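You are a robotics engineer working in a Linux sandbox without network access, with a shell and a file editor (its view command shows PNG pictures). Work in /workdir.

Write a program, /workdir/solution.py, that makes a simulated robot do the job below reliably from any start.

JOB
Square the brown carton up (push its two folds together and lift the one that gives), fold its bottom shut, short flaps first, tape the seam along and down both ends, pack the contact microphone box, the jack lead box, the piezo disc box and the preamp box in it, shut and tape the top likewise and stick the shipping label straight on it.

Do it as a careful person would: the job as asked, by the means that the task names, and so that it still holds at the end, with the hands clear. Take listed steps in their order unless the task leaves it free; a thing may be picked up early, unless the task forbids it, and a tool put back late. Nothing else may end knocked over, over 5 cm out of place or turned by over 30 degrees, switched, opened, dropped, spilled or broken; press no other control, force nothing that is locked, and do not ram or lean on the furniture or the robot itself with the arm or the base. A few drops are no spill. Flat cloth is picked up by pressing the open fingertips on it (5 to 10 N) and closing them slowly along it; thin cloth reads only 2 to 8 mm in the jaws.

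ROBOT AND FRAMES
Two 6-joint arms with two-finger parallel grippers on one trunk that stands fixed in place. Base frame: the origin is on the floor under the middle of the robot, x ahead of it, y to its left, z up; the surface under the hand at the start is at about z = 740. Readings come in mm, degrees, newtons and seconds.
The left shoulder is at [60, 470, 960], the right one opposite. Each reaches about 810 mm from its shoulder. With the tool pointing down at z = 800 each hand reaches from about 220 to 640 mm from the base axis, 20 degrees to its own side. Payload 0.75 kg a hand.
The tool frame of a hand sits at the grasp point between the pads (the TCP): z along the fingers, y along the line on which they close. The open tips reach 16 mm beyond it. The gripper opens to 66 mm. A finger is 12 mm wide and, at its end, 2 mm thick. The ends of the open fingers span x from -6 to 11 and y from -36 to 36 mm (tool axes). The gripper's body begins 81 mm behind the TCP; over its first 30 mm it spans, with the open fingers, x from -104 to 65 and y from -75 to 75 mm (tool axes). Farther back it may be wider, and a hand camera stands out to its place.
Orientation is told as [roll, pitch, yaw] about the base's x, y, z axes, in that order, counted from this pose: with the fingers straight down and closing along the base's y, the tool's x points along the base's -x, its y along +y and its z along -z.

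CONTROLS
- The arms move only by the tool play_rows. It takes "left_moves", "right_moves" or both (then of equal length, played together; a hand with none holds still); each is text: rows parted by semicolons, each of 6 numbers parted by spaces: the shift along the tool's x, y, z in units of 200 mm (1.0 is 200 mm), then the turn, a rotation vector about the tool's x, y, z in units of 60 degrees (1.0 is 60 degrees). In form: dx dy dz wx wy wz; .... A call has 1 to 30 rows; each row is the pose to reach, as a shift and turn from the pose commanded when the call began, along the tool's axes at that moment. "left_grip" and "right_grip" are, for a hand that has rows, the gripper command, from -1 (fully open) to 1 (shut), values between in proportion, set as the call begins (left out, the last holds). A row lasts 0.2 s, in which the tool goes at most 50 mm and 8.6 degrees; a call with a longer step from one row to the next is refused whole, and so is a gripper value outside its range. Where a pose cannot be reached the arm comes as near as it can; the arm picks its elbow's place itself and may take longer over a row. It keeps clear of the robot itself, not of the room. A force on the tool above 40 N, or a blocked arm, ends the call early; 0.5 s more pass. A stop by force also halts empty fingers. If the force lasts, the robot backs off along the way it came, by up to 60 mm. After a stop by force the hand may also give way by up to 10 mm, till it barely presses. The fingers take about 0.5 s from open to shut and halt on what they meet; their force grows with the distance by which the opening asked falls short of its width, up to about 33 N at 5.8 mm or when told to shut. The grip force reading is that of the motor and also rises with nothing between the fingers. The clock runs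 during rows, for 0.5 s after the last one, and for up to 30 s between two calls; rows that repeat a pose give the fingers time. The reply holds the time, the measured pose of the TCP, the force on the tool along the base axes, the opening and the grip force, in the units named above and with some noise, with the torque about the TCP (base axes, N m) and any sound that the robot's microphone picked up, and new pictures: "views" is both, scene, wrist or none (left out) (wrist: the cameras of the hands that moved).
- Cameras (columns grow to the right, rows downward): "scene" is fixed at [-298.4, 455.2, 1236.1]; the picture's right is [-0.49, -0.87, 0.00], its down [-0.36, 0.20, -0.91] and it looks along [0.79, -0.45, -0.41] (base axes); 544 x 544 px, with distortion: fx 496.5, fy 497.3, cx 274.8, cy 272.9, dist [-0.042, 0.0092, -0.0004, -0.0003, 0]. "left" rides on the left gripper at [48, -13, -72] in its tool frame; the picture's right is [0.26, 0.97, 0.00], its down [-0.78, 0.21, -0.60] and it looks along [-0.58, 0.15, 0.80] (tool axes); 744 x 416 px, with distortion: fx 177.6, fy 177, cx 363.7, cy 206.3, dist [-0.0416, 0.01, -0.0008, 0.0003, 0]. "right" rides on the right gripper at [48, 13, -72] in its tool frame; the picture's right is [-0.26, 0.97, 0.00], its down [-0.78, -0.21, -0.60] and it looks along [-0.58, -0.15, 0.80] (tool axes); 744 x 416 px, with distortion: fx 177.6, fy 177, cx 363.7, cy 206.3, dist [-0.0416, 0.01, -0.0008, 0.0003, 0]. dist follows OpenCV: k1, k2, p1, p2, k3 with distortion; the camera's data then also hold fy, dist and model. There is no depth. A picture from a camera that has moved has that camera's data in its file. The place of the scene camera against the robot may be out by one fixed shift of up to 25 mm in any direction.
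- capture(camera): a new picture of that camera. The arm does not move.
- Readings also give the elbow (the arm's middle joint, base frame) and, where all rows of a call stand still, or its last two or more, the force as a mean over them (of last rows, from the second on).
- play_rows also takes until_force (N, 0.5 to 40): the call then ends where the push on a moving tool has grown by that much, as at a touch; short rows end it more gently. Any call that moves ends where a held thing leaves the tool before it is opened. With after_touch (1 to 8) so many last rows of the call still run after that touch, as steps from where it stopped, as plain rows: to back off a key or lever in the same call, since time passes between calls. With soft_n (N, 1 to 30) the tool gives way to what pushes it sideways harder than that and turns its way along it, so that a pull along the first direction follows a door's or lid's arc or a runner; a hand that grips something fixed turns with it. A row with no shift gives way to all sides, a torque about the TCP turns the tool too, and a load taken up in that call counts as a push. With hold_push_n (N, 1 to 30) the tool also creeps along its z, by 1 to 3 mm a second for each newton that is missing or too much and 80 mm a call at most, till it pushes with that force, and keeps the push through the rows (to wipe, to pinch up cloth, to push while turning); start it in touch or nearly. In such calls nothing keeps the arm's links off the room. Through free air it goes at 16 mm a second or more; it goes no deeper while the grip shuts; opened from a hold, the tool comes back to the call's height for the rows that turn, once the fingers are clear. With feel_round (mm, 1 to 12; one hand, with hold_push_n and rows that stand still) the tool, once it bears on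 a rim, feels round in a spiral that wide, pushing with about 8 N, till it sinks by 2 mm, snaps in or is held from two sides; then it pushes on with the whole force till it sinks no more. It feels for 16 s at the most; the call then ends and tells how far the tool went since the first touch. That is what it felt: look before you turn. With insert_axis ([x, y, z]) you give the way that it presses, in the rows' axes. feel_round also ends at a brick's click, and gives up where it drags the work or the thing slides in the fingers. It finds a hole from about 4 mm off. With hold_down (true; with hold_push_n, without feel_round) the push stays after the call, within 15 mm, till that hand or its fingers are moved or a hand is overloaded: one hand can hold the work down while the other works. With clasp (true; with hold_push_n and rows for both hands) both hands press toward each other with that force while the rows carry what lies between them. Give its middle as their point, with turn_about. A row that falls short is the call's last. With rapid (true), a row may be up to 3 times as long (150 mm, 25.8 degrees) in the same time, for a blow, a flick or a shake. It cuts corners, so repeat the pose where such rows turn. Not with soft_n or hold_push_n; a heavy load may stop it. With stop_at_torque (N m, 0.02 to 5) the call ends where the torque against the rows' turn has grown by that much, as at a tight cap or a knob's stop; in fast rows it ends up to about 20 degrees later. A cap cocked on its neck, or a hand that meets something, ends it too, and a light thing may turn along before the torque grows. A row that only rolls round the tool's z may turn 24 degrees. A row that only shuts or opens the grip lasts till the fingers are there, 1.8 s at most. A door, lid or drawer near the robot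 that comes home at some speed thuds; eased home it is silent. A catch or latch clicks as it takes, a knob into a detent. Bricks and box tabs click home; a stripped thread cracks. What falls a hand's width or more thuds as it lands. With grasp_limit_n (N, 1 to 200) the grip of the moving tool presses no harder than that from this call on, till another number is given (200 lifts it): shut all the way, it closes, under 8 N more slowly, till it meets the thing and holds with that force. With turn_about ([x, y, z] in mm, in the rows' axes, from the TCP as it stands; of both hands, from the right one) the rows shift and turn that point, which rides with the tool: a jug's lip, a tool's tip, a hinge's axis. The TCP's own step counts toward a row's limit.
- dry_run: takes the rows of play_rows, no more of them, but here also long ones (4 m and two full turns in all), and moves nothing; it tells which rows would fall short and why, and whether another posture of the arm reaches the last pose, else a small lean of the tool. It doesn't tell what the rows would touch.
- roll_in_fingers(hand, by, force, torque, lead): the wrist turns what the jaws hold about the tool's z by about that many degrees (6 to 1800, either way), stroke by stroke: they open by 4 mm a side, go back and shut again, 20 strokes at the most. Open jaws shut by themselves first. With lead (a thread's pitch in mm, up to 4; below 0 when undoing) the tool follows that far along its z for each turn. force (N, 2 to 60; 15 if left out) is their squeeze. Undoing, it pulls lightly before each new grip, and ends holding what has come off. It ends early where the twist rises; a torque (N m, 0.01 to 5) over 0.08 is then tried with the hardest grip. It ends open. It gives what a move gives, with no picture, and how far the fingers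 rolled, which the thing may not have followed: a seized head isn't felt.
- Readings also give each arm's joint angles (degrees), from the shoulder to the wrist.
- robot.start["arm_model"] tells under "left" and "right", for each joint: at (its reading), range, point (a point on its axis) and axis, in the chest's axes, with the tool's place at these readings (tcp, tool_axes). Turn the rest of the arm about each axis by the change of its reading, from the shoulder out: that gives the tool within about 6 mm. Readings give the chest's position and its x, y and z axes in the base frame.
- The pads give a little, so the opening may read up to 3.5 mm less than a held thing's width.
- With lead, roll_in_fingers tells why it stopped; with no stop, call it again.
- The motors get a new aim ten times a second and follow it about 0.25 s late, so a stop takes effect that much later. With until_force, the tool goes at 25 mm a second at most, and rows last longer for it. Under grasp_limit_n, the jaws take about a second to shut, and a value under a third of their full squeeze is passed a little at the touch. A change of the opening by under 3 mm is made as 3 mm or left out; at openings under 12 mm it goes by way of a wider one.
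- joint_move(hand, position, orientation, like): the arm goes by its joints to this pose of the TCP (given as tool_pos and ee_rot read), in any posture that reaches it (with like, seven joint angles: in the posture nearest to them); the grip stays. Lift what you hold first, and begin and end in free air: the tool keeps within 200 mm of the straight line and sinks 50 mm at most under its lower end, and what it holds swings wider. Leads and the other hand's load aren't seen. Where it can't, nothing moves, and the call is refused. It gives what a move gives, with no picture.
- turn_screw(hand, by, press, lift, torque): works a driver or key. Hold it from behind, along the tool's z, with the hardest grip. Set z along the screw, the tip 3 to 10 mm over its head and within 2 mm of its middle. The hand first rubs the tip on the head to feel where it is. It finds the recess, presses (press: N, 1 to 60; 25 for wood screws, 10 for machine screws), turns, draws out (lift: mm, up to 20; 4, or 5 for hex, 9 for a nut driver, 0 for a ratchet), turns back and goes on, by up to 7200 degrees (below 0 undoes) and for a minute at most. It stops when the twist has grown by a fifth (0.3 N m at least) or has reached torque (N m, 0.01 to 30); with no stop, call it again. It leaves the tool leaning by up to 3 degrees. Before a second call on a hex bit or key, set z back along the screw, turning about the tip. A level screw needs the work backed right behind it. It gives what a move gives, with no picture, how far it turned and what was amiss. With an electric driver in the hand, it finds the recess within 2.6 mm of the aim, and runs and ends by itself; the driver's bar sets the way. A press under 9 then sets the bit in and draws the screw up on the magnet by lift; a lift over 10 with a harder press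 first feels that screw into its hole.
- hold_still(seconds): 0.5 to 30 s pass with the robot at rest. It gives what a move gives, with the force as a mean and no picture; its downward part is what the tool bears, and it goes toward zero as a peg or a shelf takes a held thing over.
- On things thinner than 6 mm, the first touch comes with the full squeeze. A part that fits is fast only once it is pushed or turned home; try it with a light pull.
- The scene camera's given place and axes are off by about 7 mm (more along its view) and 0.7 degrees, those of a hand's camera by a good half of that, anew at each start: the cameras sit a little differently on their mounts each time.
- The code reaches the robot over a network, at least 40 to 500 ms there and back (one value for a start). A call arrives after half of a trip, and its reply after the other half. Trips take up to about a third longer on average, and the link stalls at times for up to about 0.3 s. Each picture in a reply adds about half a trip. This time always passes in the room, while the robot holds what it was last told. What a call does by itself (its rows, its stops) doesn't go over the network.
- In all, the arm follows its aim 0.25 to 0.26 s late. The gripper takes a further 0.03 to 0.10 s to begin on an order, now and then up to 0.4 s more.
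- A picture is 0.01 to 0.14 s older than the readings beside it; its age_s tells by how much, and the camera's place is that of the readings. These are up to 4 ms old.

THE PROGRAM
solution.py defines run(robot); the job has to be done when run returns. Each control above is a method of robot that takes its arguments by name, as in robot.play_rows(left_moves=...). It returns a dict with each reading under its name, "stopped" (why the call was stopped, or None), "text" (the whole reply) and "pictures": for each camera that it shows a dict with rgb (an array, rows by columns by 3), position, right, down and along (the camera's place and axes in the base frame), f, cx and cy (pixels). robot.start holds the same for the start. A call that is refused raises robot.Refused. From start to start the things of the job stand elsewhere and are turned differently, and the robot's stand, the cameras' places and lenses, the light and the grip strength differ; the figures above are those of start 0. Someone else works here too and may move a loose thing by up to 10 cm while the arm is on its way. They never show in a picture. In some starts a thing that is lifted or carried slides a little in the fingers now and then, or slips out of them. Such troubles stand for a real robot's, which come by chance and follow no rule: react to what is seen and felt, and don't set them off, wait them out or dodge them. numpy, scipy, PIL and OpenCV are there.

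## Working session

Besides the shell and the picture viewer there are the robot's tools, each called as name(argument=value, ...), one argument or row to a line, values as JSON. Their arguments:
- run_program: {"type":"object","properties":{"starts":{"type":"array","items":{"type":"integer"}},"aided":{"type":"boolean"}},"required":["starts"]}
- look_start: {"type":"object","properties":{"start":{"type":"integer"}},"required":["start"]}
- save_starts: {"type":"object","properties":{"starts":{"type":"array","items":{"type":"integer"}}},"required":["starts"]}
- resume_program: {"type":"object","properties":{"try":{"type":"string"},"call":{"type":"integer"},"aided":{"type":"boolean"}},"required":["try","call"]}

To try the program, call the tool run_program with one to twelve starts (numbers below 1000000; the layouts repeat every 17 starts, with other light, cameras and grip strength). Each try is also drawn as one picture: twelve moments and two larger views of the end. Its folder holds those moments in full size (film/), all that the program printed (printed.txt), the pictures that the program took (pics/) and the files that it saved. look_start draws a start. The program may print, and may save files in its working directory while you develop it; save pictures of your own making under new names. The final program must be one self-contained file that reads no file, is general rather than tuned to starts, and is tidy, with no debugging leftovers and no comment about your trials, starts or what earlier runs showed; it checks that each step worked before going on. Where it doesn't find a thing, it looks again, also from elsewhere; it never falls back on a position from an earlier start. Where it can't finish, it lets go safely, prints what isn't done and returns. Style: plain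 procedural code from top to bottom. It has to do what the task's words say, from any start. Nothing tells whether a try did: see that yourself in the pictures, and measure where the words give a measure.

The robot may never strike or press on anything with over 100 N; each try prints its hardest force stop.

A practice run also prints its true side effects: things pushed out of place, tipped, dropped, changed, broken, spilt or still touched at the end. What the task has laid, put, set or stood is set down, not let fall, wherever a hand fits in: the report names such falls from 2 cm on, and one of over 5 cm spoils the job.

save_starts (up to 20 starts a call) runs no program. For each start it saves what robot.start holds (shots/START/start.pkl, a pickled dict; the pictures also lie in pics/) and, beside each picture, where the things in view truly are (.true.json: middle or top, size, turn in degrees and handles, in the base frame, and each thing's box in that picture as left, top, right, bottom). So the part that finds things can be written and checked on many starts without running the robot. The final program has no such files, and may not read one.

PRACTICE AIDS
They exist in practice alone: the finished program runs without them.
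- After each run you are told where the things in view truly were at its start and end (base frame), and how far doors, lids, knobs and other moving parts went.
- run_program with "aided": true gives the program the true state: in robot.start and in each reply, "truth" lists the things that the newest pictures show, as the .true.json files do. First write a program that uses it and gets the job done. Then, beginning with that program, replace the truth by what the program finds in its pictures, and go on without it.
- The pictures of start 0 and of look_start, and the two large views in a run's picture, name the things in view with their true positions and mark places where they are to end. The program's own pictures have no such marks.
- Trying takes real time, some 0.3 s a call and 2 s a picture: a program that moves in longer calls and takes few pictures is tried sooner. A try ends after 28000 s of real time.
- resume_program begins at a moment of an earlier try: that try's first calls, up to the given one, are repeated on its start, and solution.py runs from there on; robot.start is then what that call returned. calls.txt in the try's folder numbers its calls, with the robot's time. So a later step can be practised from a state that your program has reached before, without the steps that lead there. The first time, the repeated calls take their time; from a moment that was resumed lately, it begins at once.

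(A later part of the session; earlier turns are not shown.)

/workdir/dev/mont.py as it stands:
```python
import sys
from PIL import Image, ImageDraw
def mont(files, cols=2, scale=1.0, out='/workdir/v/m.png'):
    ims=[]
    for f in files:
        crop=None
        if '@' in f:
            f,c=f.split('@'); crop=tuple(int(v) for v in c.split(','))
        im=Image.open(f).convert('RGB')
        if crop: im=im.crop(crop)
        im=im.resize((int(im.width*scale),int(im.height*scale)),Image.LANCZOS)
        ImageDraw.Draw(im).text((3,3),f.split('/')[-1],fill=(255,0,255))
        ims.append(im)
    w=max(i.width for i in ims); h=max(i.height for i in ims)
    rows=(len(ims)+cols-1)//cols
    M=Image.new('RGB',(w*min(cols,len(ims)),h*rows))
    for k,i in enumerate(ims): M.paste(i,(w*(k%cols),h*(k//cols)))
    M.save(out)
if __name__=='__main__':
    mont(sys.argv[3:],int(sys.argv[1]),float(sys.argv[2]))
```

```bash
cd /workdir && for f in e5 e10 e12 e13 e17 e21 e24 e26 e27 e28 e29 e30 e31 e33a e34 e36; do echo "#### $f"; cat dev/$f.py; done
```

```text
#### e5
def edge(p, R): return (p - R @ V(-6, 0, 16), R)

def run(robot):
    dev_begin(robot)
    X, YL = 442, 190
    RL = frame(V(0, -0.38, -1), V(0, 1, 0))
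    RR = frame(V(0, -0.1, -1), V(0, -1, 0))
    YR = YL - 360
    def both(dl, zl, dr, zr): return {"left": edge(V(X, YL + dl, zl), RL), "right": edge(V(X, YR - dr, zr), RR)}
    go(both(12, 820, 12, 820), grips={"left": 0, "right": 0}); show("above")
    go(both(12, 756, 12, 756), mm=15); show("down")
    go(both(12, 743, 12, 739), mm=4); show("table")
    go(both(2, 743, 2, 739), mm=2); show("in")
    for f in (10, 20):
        go(both(2, 743, 2, 739), push={"left": V(0, -f, 0), "right": V(0, f, 0)}); 
        play_joints({h: [S["q"][h]] * 3 for h in HANDS}); show("push%d" % f)
    snap("left"); snap("right")
    for z in (748, 758, 775):
        go(both(2, 743, 2, z), mm=2, views="scene"); show("up%d" % z); truth()
#### e10
def run(robot):
    load_state(robot, "011_start2")
    def at(X, th, be, yb, tl, tr, up=12, gap=0):
        RL = frame(V(0, -sind(tl), -cosd(tl)), EY)
        RR = frame(V(0, sind(tr), -cosd(tr)), -EY)
        return {"left": edge(V(X, yb - 2 + gap + 210 * cosd(be), 743 + 210 * sind(be)), RL),
                "right": edge(V(X, yb - 4 - gap - 150 * cosd(th - be), 747 + 150 * sind(th - be)), RR, up)}
    def through(X, keys, forces, tag):
        keys = np.array(keys, float)
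        for k, f in zip(range(1, len(keys)), forces):
            ps = [at(X, *(keys[k - 1] + (keys[k] - keys[k - 1]) * t)) for t in np.linspace(0, 1, 13)[1:]]
            play({h: [p[h] for p in ps] for h in HANDS}, push={"left": V(0, -f, 0), "right": V(0, f, 0)}, views="scene"); show("%s%d" % (tag, k)); truth()
    through(442, [(16, 0, -16, 21, -6), (30, 0, -16, 21, 0), (64, 0, -40, 28, 10), (22, 0, -40, 25, 0)], (8, 2, 0), "a")
    go({h: (S["aim"][h][0] + V(0, -MIRROR[h] * 20, 0), S["aim"][h][1]) for h in HANDS}, mm=8)
    go({h: (S["aim"][h][0] + V(0, 0, 60), S["aim"][h][1]) for h in HANDS}, mm=15, grips={"left": 50, "right": 50}); show("off")
    T = things()
    print(T)
#### e12
def run(robot):
    load_state(robot, "022_start2")
    X, yb, zt = 477, -40, 798
    def pinch(be, a, xf, back=0, lift=0, psi=35):
        """be: tube's tilt; a: flap bent outward; xf: far lower edge x"""
        T = turn(EY, be)
        hinge = V(xf, yb + 33, 740 + lift) + T @ V(-172, 0, zt - 740)
        F = turn(EY, be + a)
        u = F @ V(cosd(psi), sind(psi), 0)
        R = frame(u, F @ V(sind(psi), -cosd(psi), 0))
        return hinge + F @ V(-76 + 6, 0, 0) - back * u, R
    a0 = 25
    path = [pinch(0, a0, X + 124, 50), pinch(0, a0, X + 124), pinch(45, 10, 520), pinch(90, 0, 380)]
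    q = posture_for("right", path)
    log("q %s now %s" % (q.round(), S["q"]["right"].round()))
    go({h: (S["aim"][h][0] + V(0, 0, 80), S["aim"][h][1]) for h in HANDS}, grips={"right": 60})
    up = posture_for("right", [(path[0][0] + V(0, 0, 80), path[0][1])] + path)
    swing({"right": up}); show("swung")
    go({"right": pinch(0, a0, X + 124, 50, -18)}, mm=20, views="both"); show("near")
    go({"right": pinch(0, a0, X + 124, 0, -18)}, mm=8, views="both"); show("in"); truth()
    grip("right", 0, views="both"); show("shut"); truth()
    play({"right": [pinch(be, a0 * (1 - be / 90), X + 124 - (X + 124 - 380) * (be / 90) ** 2, 0, 10) for be in np.linspace(0, 45, 12)]}, views="scene"); show("45"); truth()
    play({"right": [pinch(be, a0 * (1 - be / 90), X + 124 - (X + 124 - 380) * (be / 90) ** 2, 0, 15) for be in np.linspace(45, 90, 12)[1:]]}, views="scene"); show("90"); truth()
    go({"right": pinch(90, 0, 380, 0, -2)}, mm=4, views="scene"); show("down"); truth()
    grip("right", 40, views="scene"); show("open"); truth()
    go({"right": pinch(90, 0, 380, 70)}, mm=15, views="both"); show("off"); truth()
#### e13
def run(robot):
    load_state(robot, "024_start2")
    def at(cx, cy, phi, th, z, bend=0):
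        out = {}
        for h, s in (("left", 1), ("right", -1)):
            n = s * heading(phi + th - 90)
            up = EZ * cosd(bend) + n * sind(bend)
            out[h] = (V(cx, cy, 908 + z) + s * 103 * heading(phi) + 1.5 * n + 68 * up, frame(-up, heading(phi + th)))
        return out
    k0 = (410.5, -15.5, 89, 21.3)
    go({h: (S["aim"][h][0] + V(0, -MIRROR[h] * 30, 1060 - S["aim"][h][0][2]), S["aim"][h][1]) for h in HANDS}, grips={"left": 26, "right": 26})
    swing({h: posture_for(h, [at(*k0, 40)[h], at(*k0, 0)[h], at(400, 0, 90, 80, 8)[h], at(400, 0, 100, 135, 8)[h]]) for h in HANDS}); show("swung")
    go(at(*k0, 28), mm=8, views="both"); show("above"); truth()
    go(at(*k0, 0), mm=6); show("in")
    play_joints({h: [S["q"][h]] * 3 for h in HANDS}, {"left": 0, "right": 0}, views="scene"); show("shut"); truth()
    keys = np.array([(*k0, 0), (*k0, 10), (400, -10, 90, 60, 10), (400, -10, 90, 95, 10), (400, -10, 95, 135, 10), (400, -10, 100, 90, 10), (400, -10, 100, 90, -2)])
    for k in range(1, len(keys)):
        ps = [at(*(keys[k - 1] + (keys[k] - keys[k - 1]) * t)) for t in np.linspace(0, 1, 11)[1:]]
        play({h: [p[h] for p in ps] for h in HANDS}, views="scene"); show("k%d" % k); truth()
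    play_joints({h: [S["q"][h]] * 3 for h in HANDS}, {"left": 40, "right": 40})
    go(at(*keys[-1][:4], 45), mm=10, views="both"); show("off"); truth()
#### e17
def run(robot):
    load_state(robot, "026_start2")
    phi = 100
    def fork(h, a, r, width, lean=0):
        s = -MIRROR[h]
        w = s * heading(phi)
        f, n = EZ * cosd(a) - w * sind(a), w * cosd(a) + EZ * sind(a)
        up, side = EZ * cosd(lean) - w * sind(lean), w * cosd(lean) + EZ * sind(lean)
        return (V(400, -10, 908) + 103 * w + r * f + 3 * n - side * width / 2 + 16 * up, frame(-up, heading(phi + 90)))
    grip("right", 50)
    for a, lean in ((0, 0), (6, 0), (12, 0), (20, 0), (35, 0), (60, 0), (90, 0)):
        go({"right": fork("right", a, 55, 50, lean)}, mm=4, views="scene"); show("a %s" % (a,), ["right"]); truth()
    p, R = S["aim"]["right"]
    go({"right": (p + V(0, -10, 80), R)}, mm=8, views="scene"); show("off"); truth()
    robot.hold_still(seconds=10); snap()
#### e21
def finger(c, w, which, a, r, width, lean, xdir):
    f, n = EZ * cosd(a) - w * sind(a), w * cosd(a) + EZ * sind(a)
    up, side = EZ * cosd(lean) + w * sind(lean), w * cosd(lean) - EZ * sind(lean)
    return (c + 105 * w + r * f + 4 * n - which * side * width / 2 + 16 * up, frame(-up, xdir))

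def arc(h, c, w, which, keys, xdir, n=6, **kw):
    keys = np.array(keys, float)
    ps = [finger(c, w, which, *(keys[k - 1] + (keys[k] - keys[k - 1]) * t), xdir) for k in range(1, len(keys)) for t in np.linspace(0, 1, n + 1)[1:]]
    play({h: ps}, views="scene", **kw); show("arc %s" % keys[-1], [h]); truth()

def run(robot):
    load_state(robot, "032_start2")
    c, u, xd = V(404, -4, 908), heading(102), heading(192)
    arc("right", c, -u, -1, [(50, 60, 66, 25), (90, 46, 66, 25), (120, 40, 66, 25)], xd, n=4)
    go({"right": finger(c, -u, -1, 138, 36, 32, 22, xd)}, mm=3)
    grip("right", 32, views="scene"); show("pinch"); truth()
    grip("left", 66)
    p, R = S["aim"]["left"]
    go({"left": (p + V(0, 0, 40), R)}, mm=15)
    go({"left": finger(c, u, -1, -12, 95, 66, 25, xd)}, mm=15)
    arc("left", c, u, -1, [(-12, 95, 66, 25), (-12, 58, 66, 25), (25, 52, 66, 25), (90, 46, 66, 25), (120, 40, 66, 25)], xd, n=5)
    go({"left": finger(c, u, -1, 138, 36, 32, 22, xd)}, mm=3)
    grip("left", 32, views="scene"); show("pinch"); truth()
    path = {h: [] for h in HANDS}
    for t in np.linspace(0, 1, 13)[1:]:
        phi = 102 + 33 * t
        cc = c + V(-4, -26, 0) * t + V(0, 0, 5 * min(1, 5 * t, 5 - 5 * t))
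        for h in HANDS:
            path[h].append(finger(cc, -MIRROR[h] * heading(phi), -1, 138, 36, 32, 22, heading(phi + 90)))
    play(path, views="scene"); show("yaw"); truth()
    c, u, xd = V(400, -30, 908), heading(135), heading(225)
    play_joints({h: [S["q"][h]] * 3 for h in HANDS}, {h: 66 for h in HANDS})
    for key in [(110, 42, 66, 25), (70, 50, 66, 25), (30, 85, 66, 25)]:
        go({h: finger(c, -MIRROR[h] * u, -1, *key, xd) for h in HANDS}, mm=10)
    snap(); show("off")
    robot.hold_still(seconds=10)
    T = things()
    log(str({k: v["centre"] for k, v in T.items() if "wall" in k}))
#### e24
def finger(c, w, which, a, r, width, lean, xdir):
    f, n = EZ * cosd(a) - w * sind(a), w * cosd(a) + EZ * sind(a)
    up, side = EZ * cosd(lean) + w * sind(lean), w * cosd(lean) - EZ * sind(lean)
    return (c + 105 * w + r * f + 4 * n - which * side * width / 2 + 16 * up, frame(-up, xdir))

def run(robot):
    load_state(robot, "033_start2")
    c, u, v, xd = V(400, -26, 908), heading(135), heading(45), heading(225)
    def to(key, hands=HANDS, **k): go({h: finger(c, -MIRROR[h] * u, -1, *key, xd) for h in hands}, mm=8, **k)
    for key in [(60, 55, 66, 25), (90, 46, 66, 25), (120, 40, 66, 25), (154, 33, 21, 22)]: to(key)
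    for _ in range(2): play_joints({h: [S["q"][h]] * 5 for h in HANDS}, {h: 21 for h in HANDS})
    snap()
    play_joints({h: [S["q"][h]] * 2 for h in HANDS}, {h: 66 for h in HANDS})
    for key in [(110, 42, 66, 25), (60, 55, 66, 25), (30, 85, 66, 25)]: to(key)
    show("creased"); carton_now(things())
    c = V(400, -26, 912)
    def on_flap(w, a, r, off=2):
        return c + 76.75 * w + r * (EZ * cosd(a) - w * sind(a)) + off * (w * cosd(a) + EZ * sind(a))
    RR = frame(v * cosd(38) - EZ * sind(38), -v)
    RL = frame(-EZ * cosd(25) - u * sind(25), u)
    def right(a, r, off=2): return tip(on_flap(-v, a, r, off + 4) - 45 * u, RR)
    def left(a, r, off=2): return tip(on_flap(v, a, r, off) + 30 * u - 33 * v + 2.5 * EZ, RL)
    go({h: (S["aim"][h][0] + V(-25, -MIRROR[h] * 30, 45), S["aim"][h][1]) for h in HANDS})
    swing({"left": posture_for("left", [left(-5, 110), left(-5, 55), left(90, 44)]),
           "right": posture_for("right", [right(-8, 110), right(-8, 55), right(90, 50)])}); show("swung")
    go({"left": left(-8, 55), "right": right(-8, 55)}, mm=12); show("at")
    keys = np.array([(-8, 55, -8, 55), (15, 55, 20, 55), (25, 55, 55, 52), (28, 53, 90, 48), (60, 48, 90, 48), (90, 44, 90, 48)], float)
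    for k in range(1, len(keys)):
        ks = [keys[k - 1] + (keys[k] - keys[k - 1]) * t for t in np.linspace(0, 1, 7)[1:]]
        play({"left": [left(*k[:2]) for k in ks], "right": [right(*k[2:]) for k in ks]}, views="scene"); show("k%d" % k); truth()
    play_joints({"left": [S["q"]["left"]] * 4}, push={"left": V(0, 0, -12)}); show("press"); 
    p, R = S["aim"]["right"]
    go({"right": (p - 70 * v + V(0, 0, 70), R)}, mm=15, views="both"); show("off"); truth()
    carton_now(things())
#### e26
def run(robot):
    load_state(robot, "037_start2")
    c, u, v = V(397, -25, 912), heading(137), heading(47)
    def on_flap(w, a, r, off=2):
        return c + 76.75 * w + r * (EZ * cosd(a) - w * sind(a)) + off * (w * cosd(a) + EZ * sind(a))
    RR = frame(v * sind(42) - EZ * cosd(42), u)
    RL = frame(-EZ * cosd(40) - u * sind(40), u)
    def right(a, r, off=2): return tip(on_flap(-v, a, r, off + 2) - (a / 5) * u + 33 * (-v * cosd(42) - EZ * sind(42)), RR)
    def left(a, r, w=66, off=2): return tip(on_flap(v, a, r, off) + (a / 3.6) * u - w / 2 * v + 3.5 * EZ, RL)
    go({h: (S["aim"][h][0] + V(-25, -MIRROR[h] * 30, 45), S["aim"][h][1]) for h in HANDS})
    swing({"left": posture_for("left", [left(-8, 105), left(0, 50), left(90, 44)]),
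           "right": posture_for("right", [right(-8, 110), right(-8, 55), right(90, 50)])}); show("swung")
    go({"left": left(-8, 58), "right": right(-8, 62)}, mm=12); show("at")
    keys = np.array([(-8, 58, -8, 62, 0, 0, 0), (0, 58, 0, 62, 0, 0, 0), (12, 58, 14, 63, 5.5, 0, 0), (12, 58, 28, 64, 5.5, 0, 2), (12, 58, 45, 60, 4.5, 0, 4),
                     (10, 58, 68, 52, 2, 0, 5), (6, 58, 90, 45, 2, 0, 8), (14, 58, 90, 45, 5.5, 0, 8), (28, 60, 90, 45, 6, 2, 8), (45, 58, 90, 45, 4.5, 4, 8), (68, 52, 90, 45, 2.5, 7, 8), (90, 44, 90, 45, 0, 10, 8)], float)
    for k in range(1, len(keys)):
        ks = [keys[k - 1] + (keys[k] - keys[k - 1]) * t for t in np.linspace(0, 1, 5)[1:]]
        f, zl, zr = keys[k, 4:]
        play({"left": [left(*k[:2]) for k in ks], "right": [right(*k[2:4]) for k in ks]}, push={"left": -f * v - zl * EZ, "right": f * v - zr * EZ}, views="scene"); show("k%d" % k); truth()
    p, R = S["aim"]["right"]
    play({"left": [S["aim"]["left"]] * 4, "right": [(p, R)] * 4}, push={"left": V(0, 0, -16), "right": V(0, 0, 0)}); show("press"); 
    go({"right": (p - 70 * v + V(0, 0, 70), R)}, mm=15, views="both"); show("off"); truth()
    carton_now(things())
#### e27
GT = np.column_stack([V(0.8, 0, 0.6), V(0, -1, 0), V(0.6, 0, -0.8)])
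ROLLER = GT @ V(141.5 + 45, -50.5 + 16.3, 2)
def gun_at(c, d, along, z, lean, across=0):
    x, y = -(EZ * cosd(lean) + d * sind(lean)), -(d * cosd(lean) - EZ * sind(lean))
    R = np.column_stack([x, y, np.cross(x, y)]) @ GT.T
    return c + along * d + across * np.cross(d, EZ) + z * EZ - R @ ROLLER, R
def gun_truth(cam="scene", c=None, d=None):
    r = S["robot"].capture(camera=cam)
    p, R = where("right")
    c, d = S["carton"]
    C = np.column_stack([d, np.cross(d, EZ), EZ])
    for t in r.get("truth", []):
        if "gun" in t["name"]:
            g, hd = V(*t["centre"]), V(*t["handles"][0])
            a = unit(g - hd); z = R @ GT[:, 2]; z = unit(z - a * (z @ a))
            x = turn(z, -9.94) @ a
            roller = g + 141.5 * x - 50.5 * np.cross(z, x)
            log("   roller true %s read %s lean %.0f tip %.1f yaw %.1f" % ((C.T @ (roller - c)).round(), (C.T @ (p + R @ ROLLER - c)).round(), np.degrees(np.arctan2(-x @ d, -x[2])), np.degrees(np.arcsin(z[2])), np.degrees(np.arcsin(z @ d))))
        elif "tape" in t["name"]: log("   " + str(t))
    truth(r)

def trim(h, normal=None, gain=0.8):
    """Correct the commands by the error that is left, but for its part along the contact's normal."""
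    (p, R), (pm, Rm), point = S["aim"][h], where(h), S["point"][h]
    if normal is not None:
        p = p + normal * (normal @ (pm + Rm @ point - p - R @ point))
    q = ik(h, p, R, S["q"][h])
    S["trim"][h] = S["trim"][h] + gain * np.clip(q - S["offset"][h] - joints(h), -4, 4)

def to(along, z, lean, fd=0, fz=0, mm=8, normal=None, cam="scene", gain=0.8, **k):
    c, d = S["carton"]
    go({"right": gun_at(c, d, along, z, lean)}, mm=mm, deg=4, push={"right": fd * d - fz * EZ}, **k); show("%s %s %s" % (along, z, lean), ["right"])
    gun_truth(cam); trim("right", normal, gain)
#### e28
def run(robot):
    load_state(robot, "040_start2")
    G = turn(EZ, 6); g0 = V(498, -258, 769)
    p = g0 + G @ V(-45, -16.3, -2)
    R = G @ frame(V(sind(32), 0, -cosd(32)), EX)
    c, d = V(395, -24.5, 0), heading(141)
    keys = [(p + V(0, -40, 150), R), (p + V(0, 0, 60), R), (p, R), (p + V(0, -60, 290), R)]
    q = posture_for("right", keys); log(str(q.round()))
    for k in keys[1:]:
        q = follow("right", line(fk("right", q), k, 20), q)[-1]; log(str(q.round()))
    p0, R0 = S["aim"]["right"]
    go({"right": (p0 + V(0, -150, 60), R0)}, grips={"right": 50})
    swing({"right": posture_for("right", keys)})
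    go({"right": keys[1]}); settle(["right"])
    go({"right": (p, R)}, mm=15, views="wrist"); show("at", ["right"])
    grip("right", 0)
    go({"right": (p + V(0, 0, 60), R)}, mm=10)
    go({"right": keys[3]}, mm=20); show("up", ["right"]); gun_truth()
    tape = [gun_at(c, d, -170, 950, -30), gun_at(c, d, -120, 860, -35), gun_at(c, d, -108, 926, 0), gun_at(c, d, 108, 926, 0), gun_at(c, d, 120, 860, 55)]
    q = posture_for("right", tape); log(str(q.round()))
    for qq in joint_line("right", S["q"]["right"], q)[::3]:
        pp, RR = fk("right", qq); log("[roller %s" % (pp + RR @ ROLLER).round())
    swing({"right": q}); settle(["right"]); show("start", ["right"]); gun_truth(); gun_truth("left"); gun_truth("right")
#### e29
def run(robot):
    load_state(robot, "041_start2")
    c, d = S["carton"] = V(396, -22, 0), heading(141)
    S["point"]["right"], S["weight"]["right"], S["trim"]["right"] = ROLLER, (3.5 * EZ, GT @ V(70, 16, 0)), np.zeros(6)
    def to(along, z, lean, fd=0, fz=0, mm=8, normal=None, cam="scene", **k):
        go({"right": gun_at(c, d, along, z, lean)}, mm=mm, deg=4, push={"right": fd * d - fz * EZ}, **k); show("%s %s %s" % (along, z, lean), ["right"])
        gun_truth(cam); trim("right", normal); log("   trim %s" % S["trim"]["right"].round(1))
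    to(-150, 860, -40, mm=15); to(-135, 860, -40)
    to(-121, 860, -40, 6, mm=4, normal=d)
    to(-121, 885, -40, 6, -2, mm=4, normal=d)
    to(-121, 912, -35, 5, -3, mm=4, normal=d)
    to(-117, 932, -30, 0, -3, mm=4)
    to(-95, 932, -25, 3, 0, mm=4, cam="left")
    to(-90, 926, -20, 3, 10, mm=3, normal=EZ)
    to(-60, 926, -15, 3, 10, mm=4, normal=EZ)
    to(-30, 926, -15, 3, 10, mm=4, normal=EZ); gun_truth("left")
#### e30
def run(robot):
    load_state(robot, "043_start2")
    c, d = S["carton"]
    v = np.cross(d, EZ)
    p, R = S["aim"]["left"]
    go({"left": (p + 20 * d + 25 * EZ, R)}, mm=6, push={"left": np.zeros(3)}, views="both"); truth()
    w = heading(68)
    RL = frame(-w * sind(52) - EZ * cosd(52), w)
    side = tip(c + 15 * d + 56 * v + 918 * EZ, RL)
    go({"left": (p + 60 * d + 50 * v + 45 * EZ, R)}, mm=15)
    go({"left": (side[0] + 25 * EZ + 10 * v, RL)}, mm=15)
    go({"left": side}, mm=8, push={"left": -14 * EZ}, views="both"); show("side", ["left"]); truth()
    to(30, 926, -10, 3, 10, mm=6, normal=EZ)
    to(80, 926, 15, 3, 8, mm=6, normal=EZ)
    to(104, 926, 35, 3, 4, mm=4, normal=EZ, cam="left")
    to(124, 922, 50, 2, 2, mm=4, gain=0)
    to(121, 895, 60, -5, 3, mm=4, normal=d)
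    to(121, 862, 60, -6, 3, mm=4, normal=d)
    for lean in (48, 36, 24):
        to(121, 862, lean, -6, 0, mm=4, normal=d)
#### e31
def look_pose(h, eye, target, x_hint):
    """Tool pose that puts the hand's camera at eye, looking at target."""
    along = V(-0.58, 0.15 * -MIRROR[h], 0.80)
    C = frame(along, -EX)
    W = frame(target - eye, x_hint)
    R = W @ C.T
    return eye - R @ V(48, 13 * MIRROR[h], -72), R

def run(robot):
    load_state(robot, "044_start2")
    c, d = S["carton"]
    v = np.cross(d, EZ)
    go({"right": gun_at(c, d, 160, 880, 24)}, mm=8, push={"right": np.zeros(3)}, views="both"); show("away", ["right"]); gun_truth()
    go({"right": gun_at(c, d, 170, 990, 24)}, mm=15, views="both"); show("up", ["right"]); gun_truth()
    p, R = S["aim"]["left"]
    go({"left": (p + 30 * EZ + 20 * v, R)}, mm=6, push={"left": np.zeros(3)}, views="scene"); truth()
    G = turn(EZ, 6); g0 = V(498, -258, 769)
    p = g0 + G @ V(-45, -16.3, -2)
    R = G @ GT.T
    log("GT" + str(to_rpy(R).round()) + str(to_rpy(G @ frame(V(sind(32), 0, -cosd(32)), EX)).round()))
    R = G @ frame(V(sind(35), 0, -cosd(35)), EX)
    keys = [(p + V(0, -60, 290), R), (p + V(0, 0, 60), R), (p, R)]
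    go({"right": gun_at(c, d, -100, 1000, -20)}, mm=25)
    q = posture_for("right", keys)
    swing({"right": q}, views="scene"); show("swung"); gun_truth()
    go({"right": keys[1]}, mm=20); settle(["right"]); show("above"); gun_truth()
    go({"right": keys[2]}, mm=5); show("down"); gun_truth()
    S["weight"]["right"] = (np.zeros(3), np.zeros(3)); S["point"]["right"] = np.zeros(3)
    grip("right", 50, views="scene"); show("open"); log(str([t for t in S["last"]["truth"] if "gun" in t["name"]]))
    go({"right": (p + V(0, 0, 120), R)}, mm=15, views="scene"); show("off"); log(str([t for t in S["last"]["truth"] if "gun" in t["name"]]))
    p, R = S["aim"]["left"]
    go({"left": (p + 60 * EZ + 60 * d + 30 * v, R)}, mm=20)
    pl = look_pose("left", c + 230 * d + 10 * v + 1010 * EZ, c + 100 * d + 870 * EZ, -d)
    pr = look_pose("right", V(490, -240, 990), c - 108 * d + 870 * EZ, EZ)
    swing({"left": posture_for("left", [pl]), "right": posture_for("right", [pr])}, views="both"); show("look"); truth()
    carton_now(things())
#### e33a
SKEW = np.degrees(np.arctan2(78.5, 108.5))
def cradle(h, c, delta, rho, gap=0, slope=30, level=-12):
    d = heading(delta)
    T = turn(d, rho)
    s = -MIRROR[h]
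    w, k = s * d, T @ EZ
    p = slope * cosd(rho)
    R = frame(-w * cosd(p) - k * sind(p), k)
    return tip(c + level * k + w * (133.9 + gap + 6 * abs(sind(p))) - 33 * s * T @ heading(delta + 2 * (SKEW - 45)), R)

#### e34
def spread(h, c, phi, a, r, out, along=0, width=0, lift=0, lean=20):
    """Inner pad on the inner face of a long flap that stands at angle a; the hand leans outward by `out`."""
    s = -MIRROR[h]
    u, w = s * heading(phi), s * heading(phi - 90)
    f, n = EZ * cosd(a) - w * sind(a), w * cosd(a) + EZ * sind(a)
    up, side = EZ * cosd(out) + w * sind(out), w * cosd(out) - EZ * sind(out)
    R = frame(-(up * cosd(lean) + u * sind(lean)), u)
    return tip(V(*c[:2], 838 + lift) + 76.75 * w + along * u + r * f - (2 * n if width else 0) + side * width / 2, R)

def run(robot):
    load_state(robot, "045_start2")
    for h in HANDS:
        S["point"][h] = V(0, 0, 16); S["trim"][h] = np.zeros(6)
    keys = np.array([(389, -20, 864, 105, 0), (400, -15, 935, 100, 0), (400, -15, 935, 100, 180), (395, -20, 805, 128, 180), (395, -20, 783, 128, 180)], float)
    at = lambda h, k, gap=0: cradle(h, k[:3], k[3], k[4], gap)
    def high(h): p, R = at(h, keys[0], 45); return p + V(0, 0, 70), R
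    path = lambda h: [high(h), at(h, keys[0], 45)] + [at(h, a + (b - a) * t) for a, b in zip(keys, keys[1:]) for t in np.linspace(0, 1, 7)]
    go({h: (S["aim"][h][0] + V(-20, -40 * MIRROR[h], 60), S["aim"][h][1]) for h in HANDS}, grips={h: 66 for h in HANDS})
    swing({h: posture_for(h, path(h)) for h in HANDS}); show("swung")
    go({h: at(h, keys[0], 45) for h in HANDS}, mm=15); show("near")
    push = lambda phi, f: {h: MIRROR[h] * f * heading(phi) for h in HANDS}
    go({h: at(h, keys[0]) for h in HANDS}, mm=6)
    play({h: [at(h, keys[0])] * 5 for h in HANDS}, push=push(105, 10)); show("clasp")
    for a, b in zip(keys, keys[1:]):
        n = max(int(abs(b[4] - a[4]) / 6), *(steps(at(h, a), at(h, b), 12, 4) for h in HANDS))
        play({h: [at(h, a + (b - a) * t) for t in np.arange(1, n + 1) / n] for h in HANDS}, push=push(b[3], 10), views="scene"); show(str(b)); truth()
    play({h: [at(h, keys[-1] + V(0, 0, 6, 0, 0))] * 3 for h in HANDS}, push=push(135, 0))
    go({h: at(h, keys[-1] + V(0, 0, 20, 0, 0), 42) for h in HANDS}, mm=8, views="both"); show("free"); truth()
    c, phi = upright(things()) if "truth" in robot.start and robot.start["truth"] else (V(395, -20, 0), 92)
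    for h in HANDS: S["point"][h] = V(0, 0, 16)
    go({h: (S["aim"][h][0] + V(-15, -MIRROR[h] * 30, 150), frame(V(0, MIRROR[h] * 0.8, -1), -MIRROR[h] * EY)) for h in HANDS}, grips={h: 40 for h in HANDS})
    c1 = V(400, -20, 0)
    path = lambda h: [spread(h, c, phi, 0, 100, 0, 25), spread(h, c, phi, 0, 50, 0, 25), spread(h, c1, 135, 0, 50, 0, 25), spread(h, c1, 135, -35, 50, 35, 25), spread(h, c1, 135, -100, 52, 10, 0, 50)]
    swing({h: posture_for(h, path(h)) for h in HANDS}); settle(HANDS); show("above")
    go({h: path(h)[1] for h in HANDS}, mm=10)
    play({h: [path(h)[1]] * 3 for h in HANDS}, {h: 0 for h in HANDS}, views="scene"); show("pinch"); truth()
    ts = np.linspace(0, 1, 15)[1:]
    play({h: [spread(h, c + (c1 - c) * t, phi + (135 - phi) * t, 0, 50, 0, 25, 0, 6 * min(1, 5 * t, 4.5 - 5 * t)) for t in ts] for h in HANDS}, views="scene"); show("yaw"); truth()
    play({h: [spread(h, c1, 135, -35 * t, 50, 35 * t, 25, 0, -2) for t in ts[1::2]] for h in HANDS}, views="scene"); show("35"); truth()
    play({h: [spread(h, c1, 135, -35, 50, 35, 25, 30 * t, -2) for t in (0.3, 0.6, 1)] for h in HANDS}, {h: 30 for h in HANDS}, views="scene"); show("open"); truth()
    keys = np.array([(-35, 50, 35, 25, 0, 0), (-60, 54, 35, 10, 2, 4), (-85, 56, 25, 0, 0, 5), (-105, 56, 15, 0, -1, 5)], float)
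    for a, b in zip(keys, keys[1:]):
        play({h: [spread(h, c1, 135, *(a + (b - a) * t)[:4], 30) for t in ts[1::2]] for h in HANDS}, push={h: -MIRROR[h] * b[4] * heading(45) - b[5] * EZ for h in HANDS}, views="scene"); show(str(b)); truth()
    go({h: spread(h, c1, 135, -60, 56, 15, 0, 30) for h in HANDS}, mm=10, push={h: np.zeros(3) for h in HANDS})
    go({h: spread(h, c1, 135, -25, 100, 15, 0, 30) for h in HANDS}, mm=15, views="both"); show("off"); truth()
    upright(things())
#### e36
BOX = {"contact microphone box": (52, 36), "jack lead box": (50, 32), "piezo disc box": (48, 28), "preamp box": (46, 34)}
SLOT = {"contact microphone box": (1, 32, 17, 0), "jack lead box": (-1, 31, 16, 0), "piezo disc box": (1, 31, 10, 36), "preamp box": (-1, 30, 10, 32)}
AT = {"contact microphone box": (626, 345, 767, 122), "jack lead box": (378, 418, 765, 158), "piezo disc box": (503, 290, 763, -22), "preamp box": (365, 241, 762, 78)}
def run(robot):
    load_state(robot, "049_start2")
    h = "left"
    for k in HANDS: S["trim"][k] = np.zeros(6)
    go({k: (S["aim"][k][0] + V(-10, -MIRROR[k] * 50, 50), S["aim"][k][1]) for k in HANDS})
    swing({"right": posture_for("right", [(V(330, -300, 1000), frame(-EZ, -EX))])})
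    c, phi = V(405, -17, 0), 126
    for name, (wide, high) in BOX.items():
        if robot.start.get("truth"): c, phi = upright(things())
        u, v = heading(phi), heading(phi - 90)
        x, y, z, yaw = AT[name]
        top = V(x, y, z + high / 2)
        side, across, roll, floor = SLOT[name]
        up = EZ * cosd(roll) - side * v * sind(roll)
        spot = c + 16 * u + side * across * v + EZ * (748 + floor + (high - 13) * cosd(roll) + wide / 2 * sind(roll))
        out = []
        for lean in (8, 18, 28):
            for turned in (0, 180):
                a = heading(yaw + 90 + turned)
                if lean > 8 and a @ (SHOULDER[h] - top) < 0: continue
                grasp = tip(top - 13 * EZ, frame(-EZ * cosd(lean) - a * sind(lean), a))
                put = tip(spot, frame(-up * cosd(lean) - u * sind(lean), u))
                try: q = posture_for(h, [(grasp[0] + 70 * EZ, grasp[1]), grasp])
                except Failed: continue
                out.append((lean + abs(q[5]) / 10, lean, q, grasp, put))
        _, lean, q, grasp, put = min(out, key=lambda o: o[0]); log("%s lean %s q %s" % (name, lean, q.round()))
        above = (put[0] + V(0, 0, 985 - put[0][2]) + 10 * u, put[1])
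        swing({h: q}, {h: 66}, views="wrist"); settle([h])
        go({h: grasp}, mm=12, views="wrist"); show("at", [h])
        grip(h, 0, rows=6, grasp_limit_n=12); show("held", [h])
        go({h: (grasp[0] + 70 * EZ, grasp[1])}, mm=15); S["trim"][h] = np.zeros(6)
        go({h: (V(*(0.85 * grasp[0][:2] + 0.15 * SHOULDER[h][:2]), 960), grasp[1])})
        swing({h: posture_for(h, [above, put])}, views="both"); show("above", [h])
        go({h: (put[0] + 45 * EZ - side * 8 * v, put[1])}, mm=15, views="wrist"); show("in", [h]); trim(h)
        go({h: put}, mm=6, views="both"); show("put", [h])
        grip(h, wide + 7)
        go({h: (put[0] + 40 * up, put[1])}, mm=8)
        go({h: above}, mm=20); S["trim"][h] = np.zeros(6)
        go({h: (above[0] + V(-30, 120, 0), above[1])}, views="both"); show("out", [h])
        for t in S["last"].get("truth", []):
            if t["name"] in BOX: log("   %s along %.0f across %.0f z %.0f yaw %.0f tilt %s" % (t["name"][:6], (V(*t["centre"]) - c) @ u, (V(*t["centre"]) - c) @ v, t["centre"][2], t["yaw"] - phi, t["tilt"]))
    if robot.start.get("truth"): upright(things())
```

```bash
cd /workdir && cat dev/mock.py dev/vis.py mk.sh l.sh; cat runs/050_start2/calls.txt | tail -5; ls runs
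```

```text
"""Kinematic dry run of solution.py: python3 mock.py RUN TIME  (or: START)"""
import sys, os, pickle, glob, runpy, numpy as np
os.makedirs("/tmp/mock", exist_ok=True); os.chdir("/tmp/mock")
for f in glob.glob("*"):
    if os.path.isfile(f): os.remove(f)
G = runpy.run_path("/workdir/solution.py")
fk, ik, Rot, to_rpy, HANDS = (G[k] for k in ("fk", "ik", "Rot", "to_rpy", "HANDS"))
from scipy.spatial import cKDTree
def box(x0, x1, y0, y1, z0, z1, s=8):
    g = [np.linspace(a, b, max(2, int((b - a) / s) + 1)) for a, b in ((x0, x1), (y0, y1), (z0, z1))]
    return np.stack(np.meshgrid(*g), -1).reshape(-1, 3)
def hand_points(w):
    P = [box(-20, 20, -75, 75, -111, -81), box(-104, -62, -21, 21, -130, -81), box(-65, -20, -15, 15, -115, -100),
         box(25, 65, -32, 32, -100, -60), box(-35, 35, -35, 35, -200, -111)]
    for s in (-1, 1):
        for z in np.arange(16, -82, -8):
            d = 16 - z
            a, b = sorted((s * w / 2, s * min(75, w / 2 + 2 + 0.5 * min(d, 48))))
            P.append(box(-6, 6 + 0.32 * min(d, 70), a, b, z, z + 0.1))
    return np.vstack(P)
class Mock:
    class Refused(Exception): pass
    def __init__(s, q, t, cmd=None):
        s.q, s.t, s.w, s.calls = q, t, {h: 66.0 for h in HANDS}, 0
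        s.cmd = cmd or {h: fk(h, q[h]) for h in HANDS}
        s.start = s.rep()
    def rep(s):
        r = dict(time_s=s.t, stopped=None, text="", truth=[], pictures={})
        for h in HANDS:
            p, R = fk(h, s.q[h])
            r.update({h + "_tool_pos": p.tolist(), h + "_ee_rot": to_rpy(R).tolist(), h + "_joint angles": np.insert(s.q[h], 2, 0).tolist(),
                      h + "_ft_force": [0, 0, 0], h + "_wrist_torque": [0, 0, 0], h + "_grip_width": s.w[h], h + "_gripper_force": 0})
        return r
    def play_rows(s, **k):
        s.calls += 1
        rows = {h: np.array([[float(v) for v in r.split()] for r in k[h + "_moves"].split(";")]) for h in HANDS if h + "_moves" in k}
        base = dict(s.cmd); worst = (1e9, 0); n = len(next(iter(rows.values())))
        for h in rows:
            if h + "_grip" in k: s.w[h] = 33 * (1 - k[h + "_grip"])
        P = {h: hand_points(s.w[h]) for h in HANDS}
        for i in range(n):
            for h, R in rows.items():
                p0, R0 = base[h]
                pose = (p0 + R0 @ R[i, :3] * 200, R0 @ Rot.from_rotvec(R[i, 3:] * 60, degrees=True).as_matrix())
                mm, deg = np.linalg.norm(pose[0] - s.cmd[h][0]), G["angle_between"](pose[1], s.cmd[h][1])
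                if mm > 50 or deg > 8.6: print("call", s.calls, h, "row", i, "too long", round(mm), round(deg, 1))
                s.cmd[h] = pose
                q = ik(h, *pose, s.q[h])
                if q is None: print("call", s.calls, h, "row", i, "out of reach")
                else: s.q[h] = q
            W = {h: s.cmd[h][0] + P[h] @ s.cmd[h][1].T for h in HANDS}
            d, j = cKDTree(W["left"]).query(W["right"]); k_ = d.argmin()
            worst = min(worst, (d[k_], i, str(P["left"][j[k_]].round()), str(P["right"][k_].round())))
            for h in rows:
                gap = np.maximum(W[h][:, 0] - 175, W[h][:, 2] - 838).min()
                if gap < 12: print("call", s.calls, h, "row", i, "near the body", gap.round())
                if W[h][:, 2].min() < 735: print("call", s.calls, h, "row", i, "below table", W[h][:, 2].min().round())
        if worst[0] < 22: print("call", s.calls, "hands within %.0f mm at row %d: L%s R%s" % worst)
        s.t += 0.2 * n + 0.6
        return s.rep()
    def hold_still(s, seconds): s.t += seconds; return s.rep()
    def capture(s, camera): return s.rep()
if len(sys.argv) > 2:
    f = min(glob.glob("/workdir/runs/%s*/state_*.pkl" % sys.argv[1]), key=lambda f: abs(float(f.split("_")[-1][:-4]) - float(sys.argv[2])))
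    st = pickle.load(open(f, "rb"))
    robot = Mock({h: st["q"][h] - st["offset"][h] for h in HANDS}, float(f.split("_")[-1][:-4]), dict(st["cmd"]))
else:
    st = pickle.load(open("/workdir/shots/%s/start.pkl" % sys.argv[1], "rb"))
    robot = Mock({h: np.array(st[h + "_joint angles"], float)[[0, 1, 3, 4, 5, 6]] for h in HANDS}, 0.0)
    robot.start = st
G["run"](robot)
print("mock ok:", robot.calls, "calls, t=%.0f" % robot.t)
import json, numpy as np, cv2
from PIL import Image
def load(path):
    path=path.replace('.png','')
    c=json.load(open(path+'.json'))
    c={k:(np.array(v,float) if isinstance(v,list) else v) for k,v in c.items()}
    c['rgb']=np.array(Image.open(path+'.png').convert('RGB'))
    return c
def proj(c,P):
    d=np.asarray(P,float)-c['position']
    z=d@c['along']; z=np.where(z>1,z,1e-3)
    x=d@c['right']/z; y=d@c['down']/z
    k1,k2,p1,p2,k3=c['dist']; r2=np.minimum(x*x+y*y,20); f=1+k1*r2+k2*r2*r2
    return np.stack([c['cx']+c['f']*(x*f+2*p1*x*y+p2*(r2+2*x*x)), c['cy']+c['fy']*(y*f+p1*(r2+2*y*y)+2*p2*x*y)],-1)
def ray(c,uv):
    uv=np.asarray(uv,float).reshape(-1,1,2)
    K=np.array([[c['f'],0,c['cx']],[0,c['fy'],c['cy']],[0,0,1]])
    n=cv2.undistortPointsIter(uv,K,c['dist'],None,None,(3,50,1e-8)).reshape(-1,2)
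    return n[:,:1]*c['right']+n[:,1:]*c['down']+c['along']
def onz(c,uv,z):
    r=ray(c,uv); return c['position']+r*((z-c['position'][2])/r[:,2])[:,None]
def top(c,z,x0,x1,y0,y1,s=2,grid=50):
    xs=x1-np.arange(int((x1-x0)*s))/s; ys=y1-np.arange(int((y1-y0)*s))/s
    X,Y=np.meshgrid(xs,ys,indexing='ij')
    uv=proj(c,np.stack([X,Y,X*0+z],-1)).astype(np.float32)
    im=cv2.remap(c['rgb'],uv[...,0],uv[...,1],cv2.INTER_CUBIC)
    if grid:
        for x in range(int(np.ceil(x0/grid))*grid,int(x1),grid):
            r=int((x1-x)*s); im[r:r+1,::4]=(0,255,255); cv2.putText(im,str(x),(2,r-2),0,0.4,(0,255,255),1)
        for y in range(int(np.ceil(y0/grid))*grid,int(y1),grid):
            r=int((y1-y)*s); im[::4,r:r+1]=(0,255,255); cv2.putText(im,str(y),(r+2,12),0,0.4,(0,255,255),1)
    return im
#!/bin/bash
cd /workdir/dev && cat base.py kin.py dbg.py "$@" > ../solution.py && python3 -m py_compile ../solution.py
#!/bin/bash
d=$(ls -td /workdir/runs/*/ | head -1); echo $d; cat $d/log.txt
277 513.2 s play_rows
278 515.0 s play_rows
279 517.0 s play_rows
280 518.6 s play_rows
281 518.8 s capture
002_start2
003_start2
004_start2
005_start3
006_start2
006_start3
007_start3
008_start2
009_start2
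010_start2
011_start2
012_start2
013_start2
014_start2
015_start2
016_start2
017_start2
018_start2
019_start2
020_start2
021_start2
022_start2
023_start2
024_start2
025_start2
026_start2
027_start2
028_start2
029_start2
030_start2
031_start2
032_start2
033_start2
034_start2
035_start2
036_start2
037_start2
038_start2
039_start2
040_start2
041_start2
042_start2
043_start2
044_start2
045_start2
046_start2
047_start2
048_start2
049_start2
050_start2
```

```bash
cd /workdir && python3 dev/mont.py 3 1 shots/0/pics/000_scene.png shots/2/pics/000_scene.png shots/5/pics/000_scene.png shots/7/pics/000_scene.png shots/9/pics/000_scene.png shots/12/pics/000_scene.png; ls shots/0 shots/0/pics; ls runs/050_start2/pics | tail -12; nproc; free -g
```

```text
shots/0:
pics
start.pkl

shots/0/pics:
000_left.json
000_left.png
000_left.true.json
000_right.json
000_right.png
000_right.true.json
000_scene.json
000_scene.png
000_scene.true.json
336_left.json
336_left.png
337_left.json
337_left.png
337_scene.json
337_scene.png
341_left.json
341_left.png
341_scene.json
341_scene.png
342_scene.json
342_scene.png
2
               total        used        free      shared  buff/cache   available
Mem:               3           0           3           0           0           3
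Swap:              0           0           0
```

View /workdir/v/m.png

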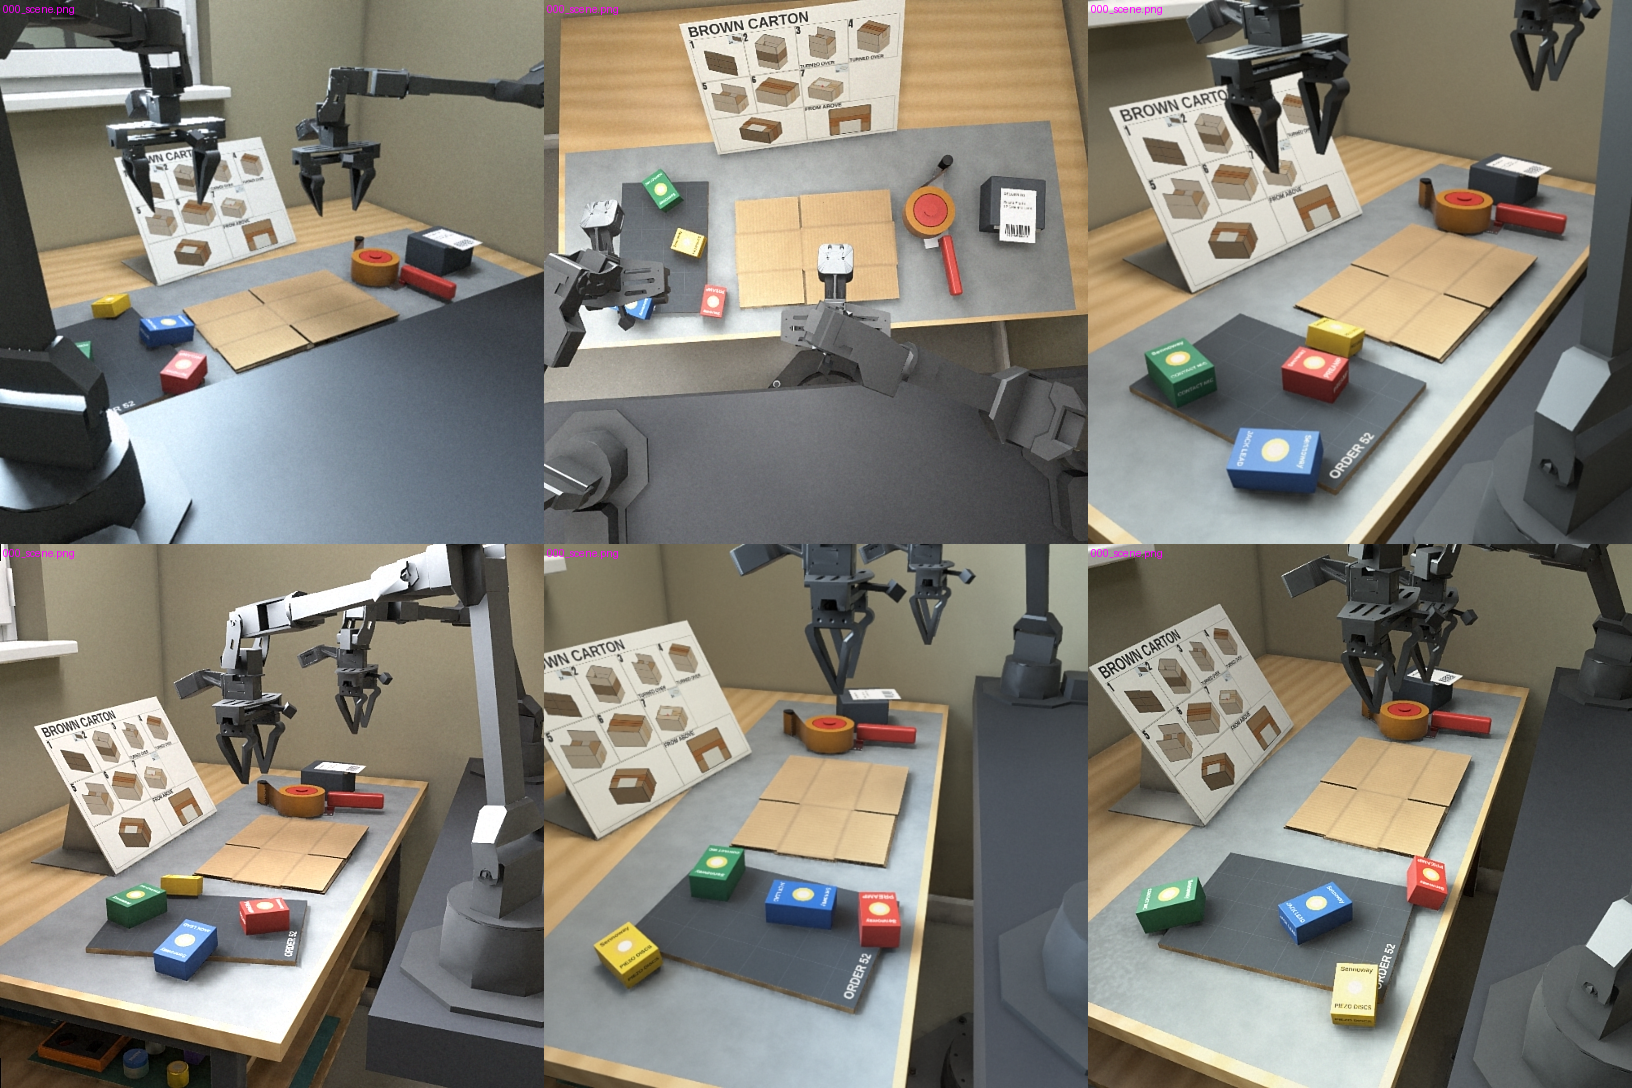

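```bash
cd /workdir && cut -c1-170 runs/050_start2/log.txt | grep -v '!!' | tail -32; python3 dev/mont.py 2 1 runs/050_start2/pics/342_scene.png runs/050_start2/pics/341_left.png
```

```text
   contac along 15 across 36 z 764 yaw -88 tilt 4
   jack l along 18 across -37 z 762 yaw -90 tilt 4
   piezo  along 191 across 260 z 763 yaw -148 tilt 0
   preamp along 232 across 119 z 762 yaw -48 tilt 15
   truth: Kb=90 Kt=-52 Kw=89 brown carton [468, 29, 790] yaw -54.0 tilt 90 fb=90 ft=-49 lb=90 lt=-1 lw=91 rt=1
   carton [406. -17.   0.] 126.0
piezo disc box lean 8 q [ 19.  32.  84.   9.  64. -97.]
at t=470.7  | l [502,289,789] off [-2,-3,10] F [1,0,3] w 65.9
held t=474.0  | l [502,288,788] off [-2,-4,8] F [-6,1,4] w 46.7
above t=480.4  | l [409,23,983] off [-3,1,-2] F [-8,12,-4] w 46.7
in t=482.9  | l [410,9,862] off [-2,-1,-2] F [1,0,3] w 46.7
put t=485.2  | l [419,13,822] off [1,-1,3] F [0,-1,6] w 47.0
out t=491.7  | l [382,142,981] off [-1,-1,-4] F [6,-8,1] w 54.8
   contac along 16 across 35 z 764 yaw -88 tilt 4
   jack l along 19 across -38 z 762 yaw -90 tilt 4
   piezo  along 21 across 34 z 797 yaw -89 tilt 4
   preamp along 233 across 118 z 762 yaw -48 tilt 15
   truth: Kb=90 Kt=-52 Kw=89 brown carton [468, 29, 790] yaw -54.0 tilt 90 fb=90 ft=-49 lb=90 lt=-1 lw=91 rt=1
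   carton [406. -17.   0.] 126.0
preamp box lean 8 q [ 39.  12. 117.  -5.  44.  31.]
at t=496.9  | l [364,241,783] off [1,0,1] F [1,-1,3] w 65.9
held t=499.9  | l [362,241,781] off [0,-1,0] F [-4,3,1] w 47.8
above t=506.7  | l [364,-11,982] off [-3,-1,-3] F [-8,12,-4] w 0.0
in t=509.2  | l [380,-14,862] off [0,-1,-3] F [1,-1,4] w 0.0
put t=511.5  | l [372,-18,818] off [-1,1,-2] F [0,-1,4] w 0.0
out t=518.6  | l [338,108,979] off [1,-1,-6] F [7,-8,1] w 52.7
   contac along 16 across 35 z 764 yaw -88 tilt 4
   jack l along 19 across -38 z 762 yaw -90 tilt 4
   piezo  along 21 across 34 z 797 yaw -89 tilt 4
   preamp along 225 across 107 z 757 yaw -38 tilt 0
   truth: Kb=90 Kt=-52 Kw=89 brown carton [468, 29, 790] yaw -54.0 tilt 90 fb=90 ft=-49 lb=90 lt=-1 lw=91 rt=1
   carton [406. -17.   0.] 126.0
```

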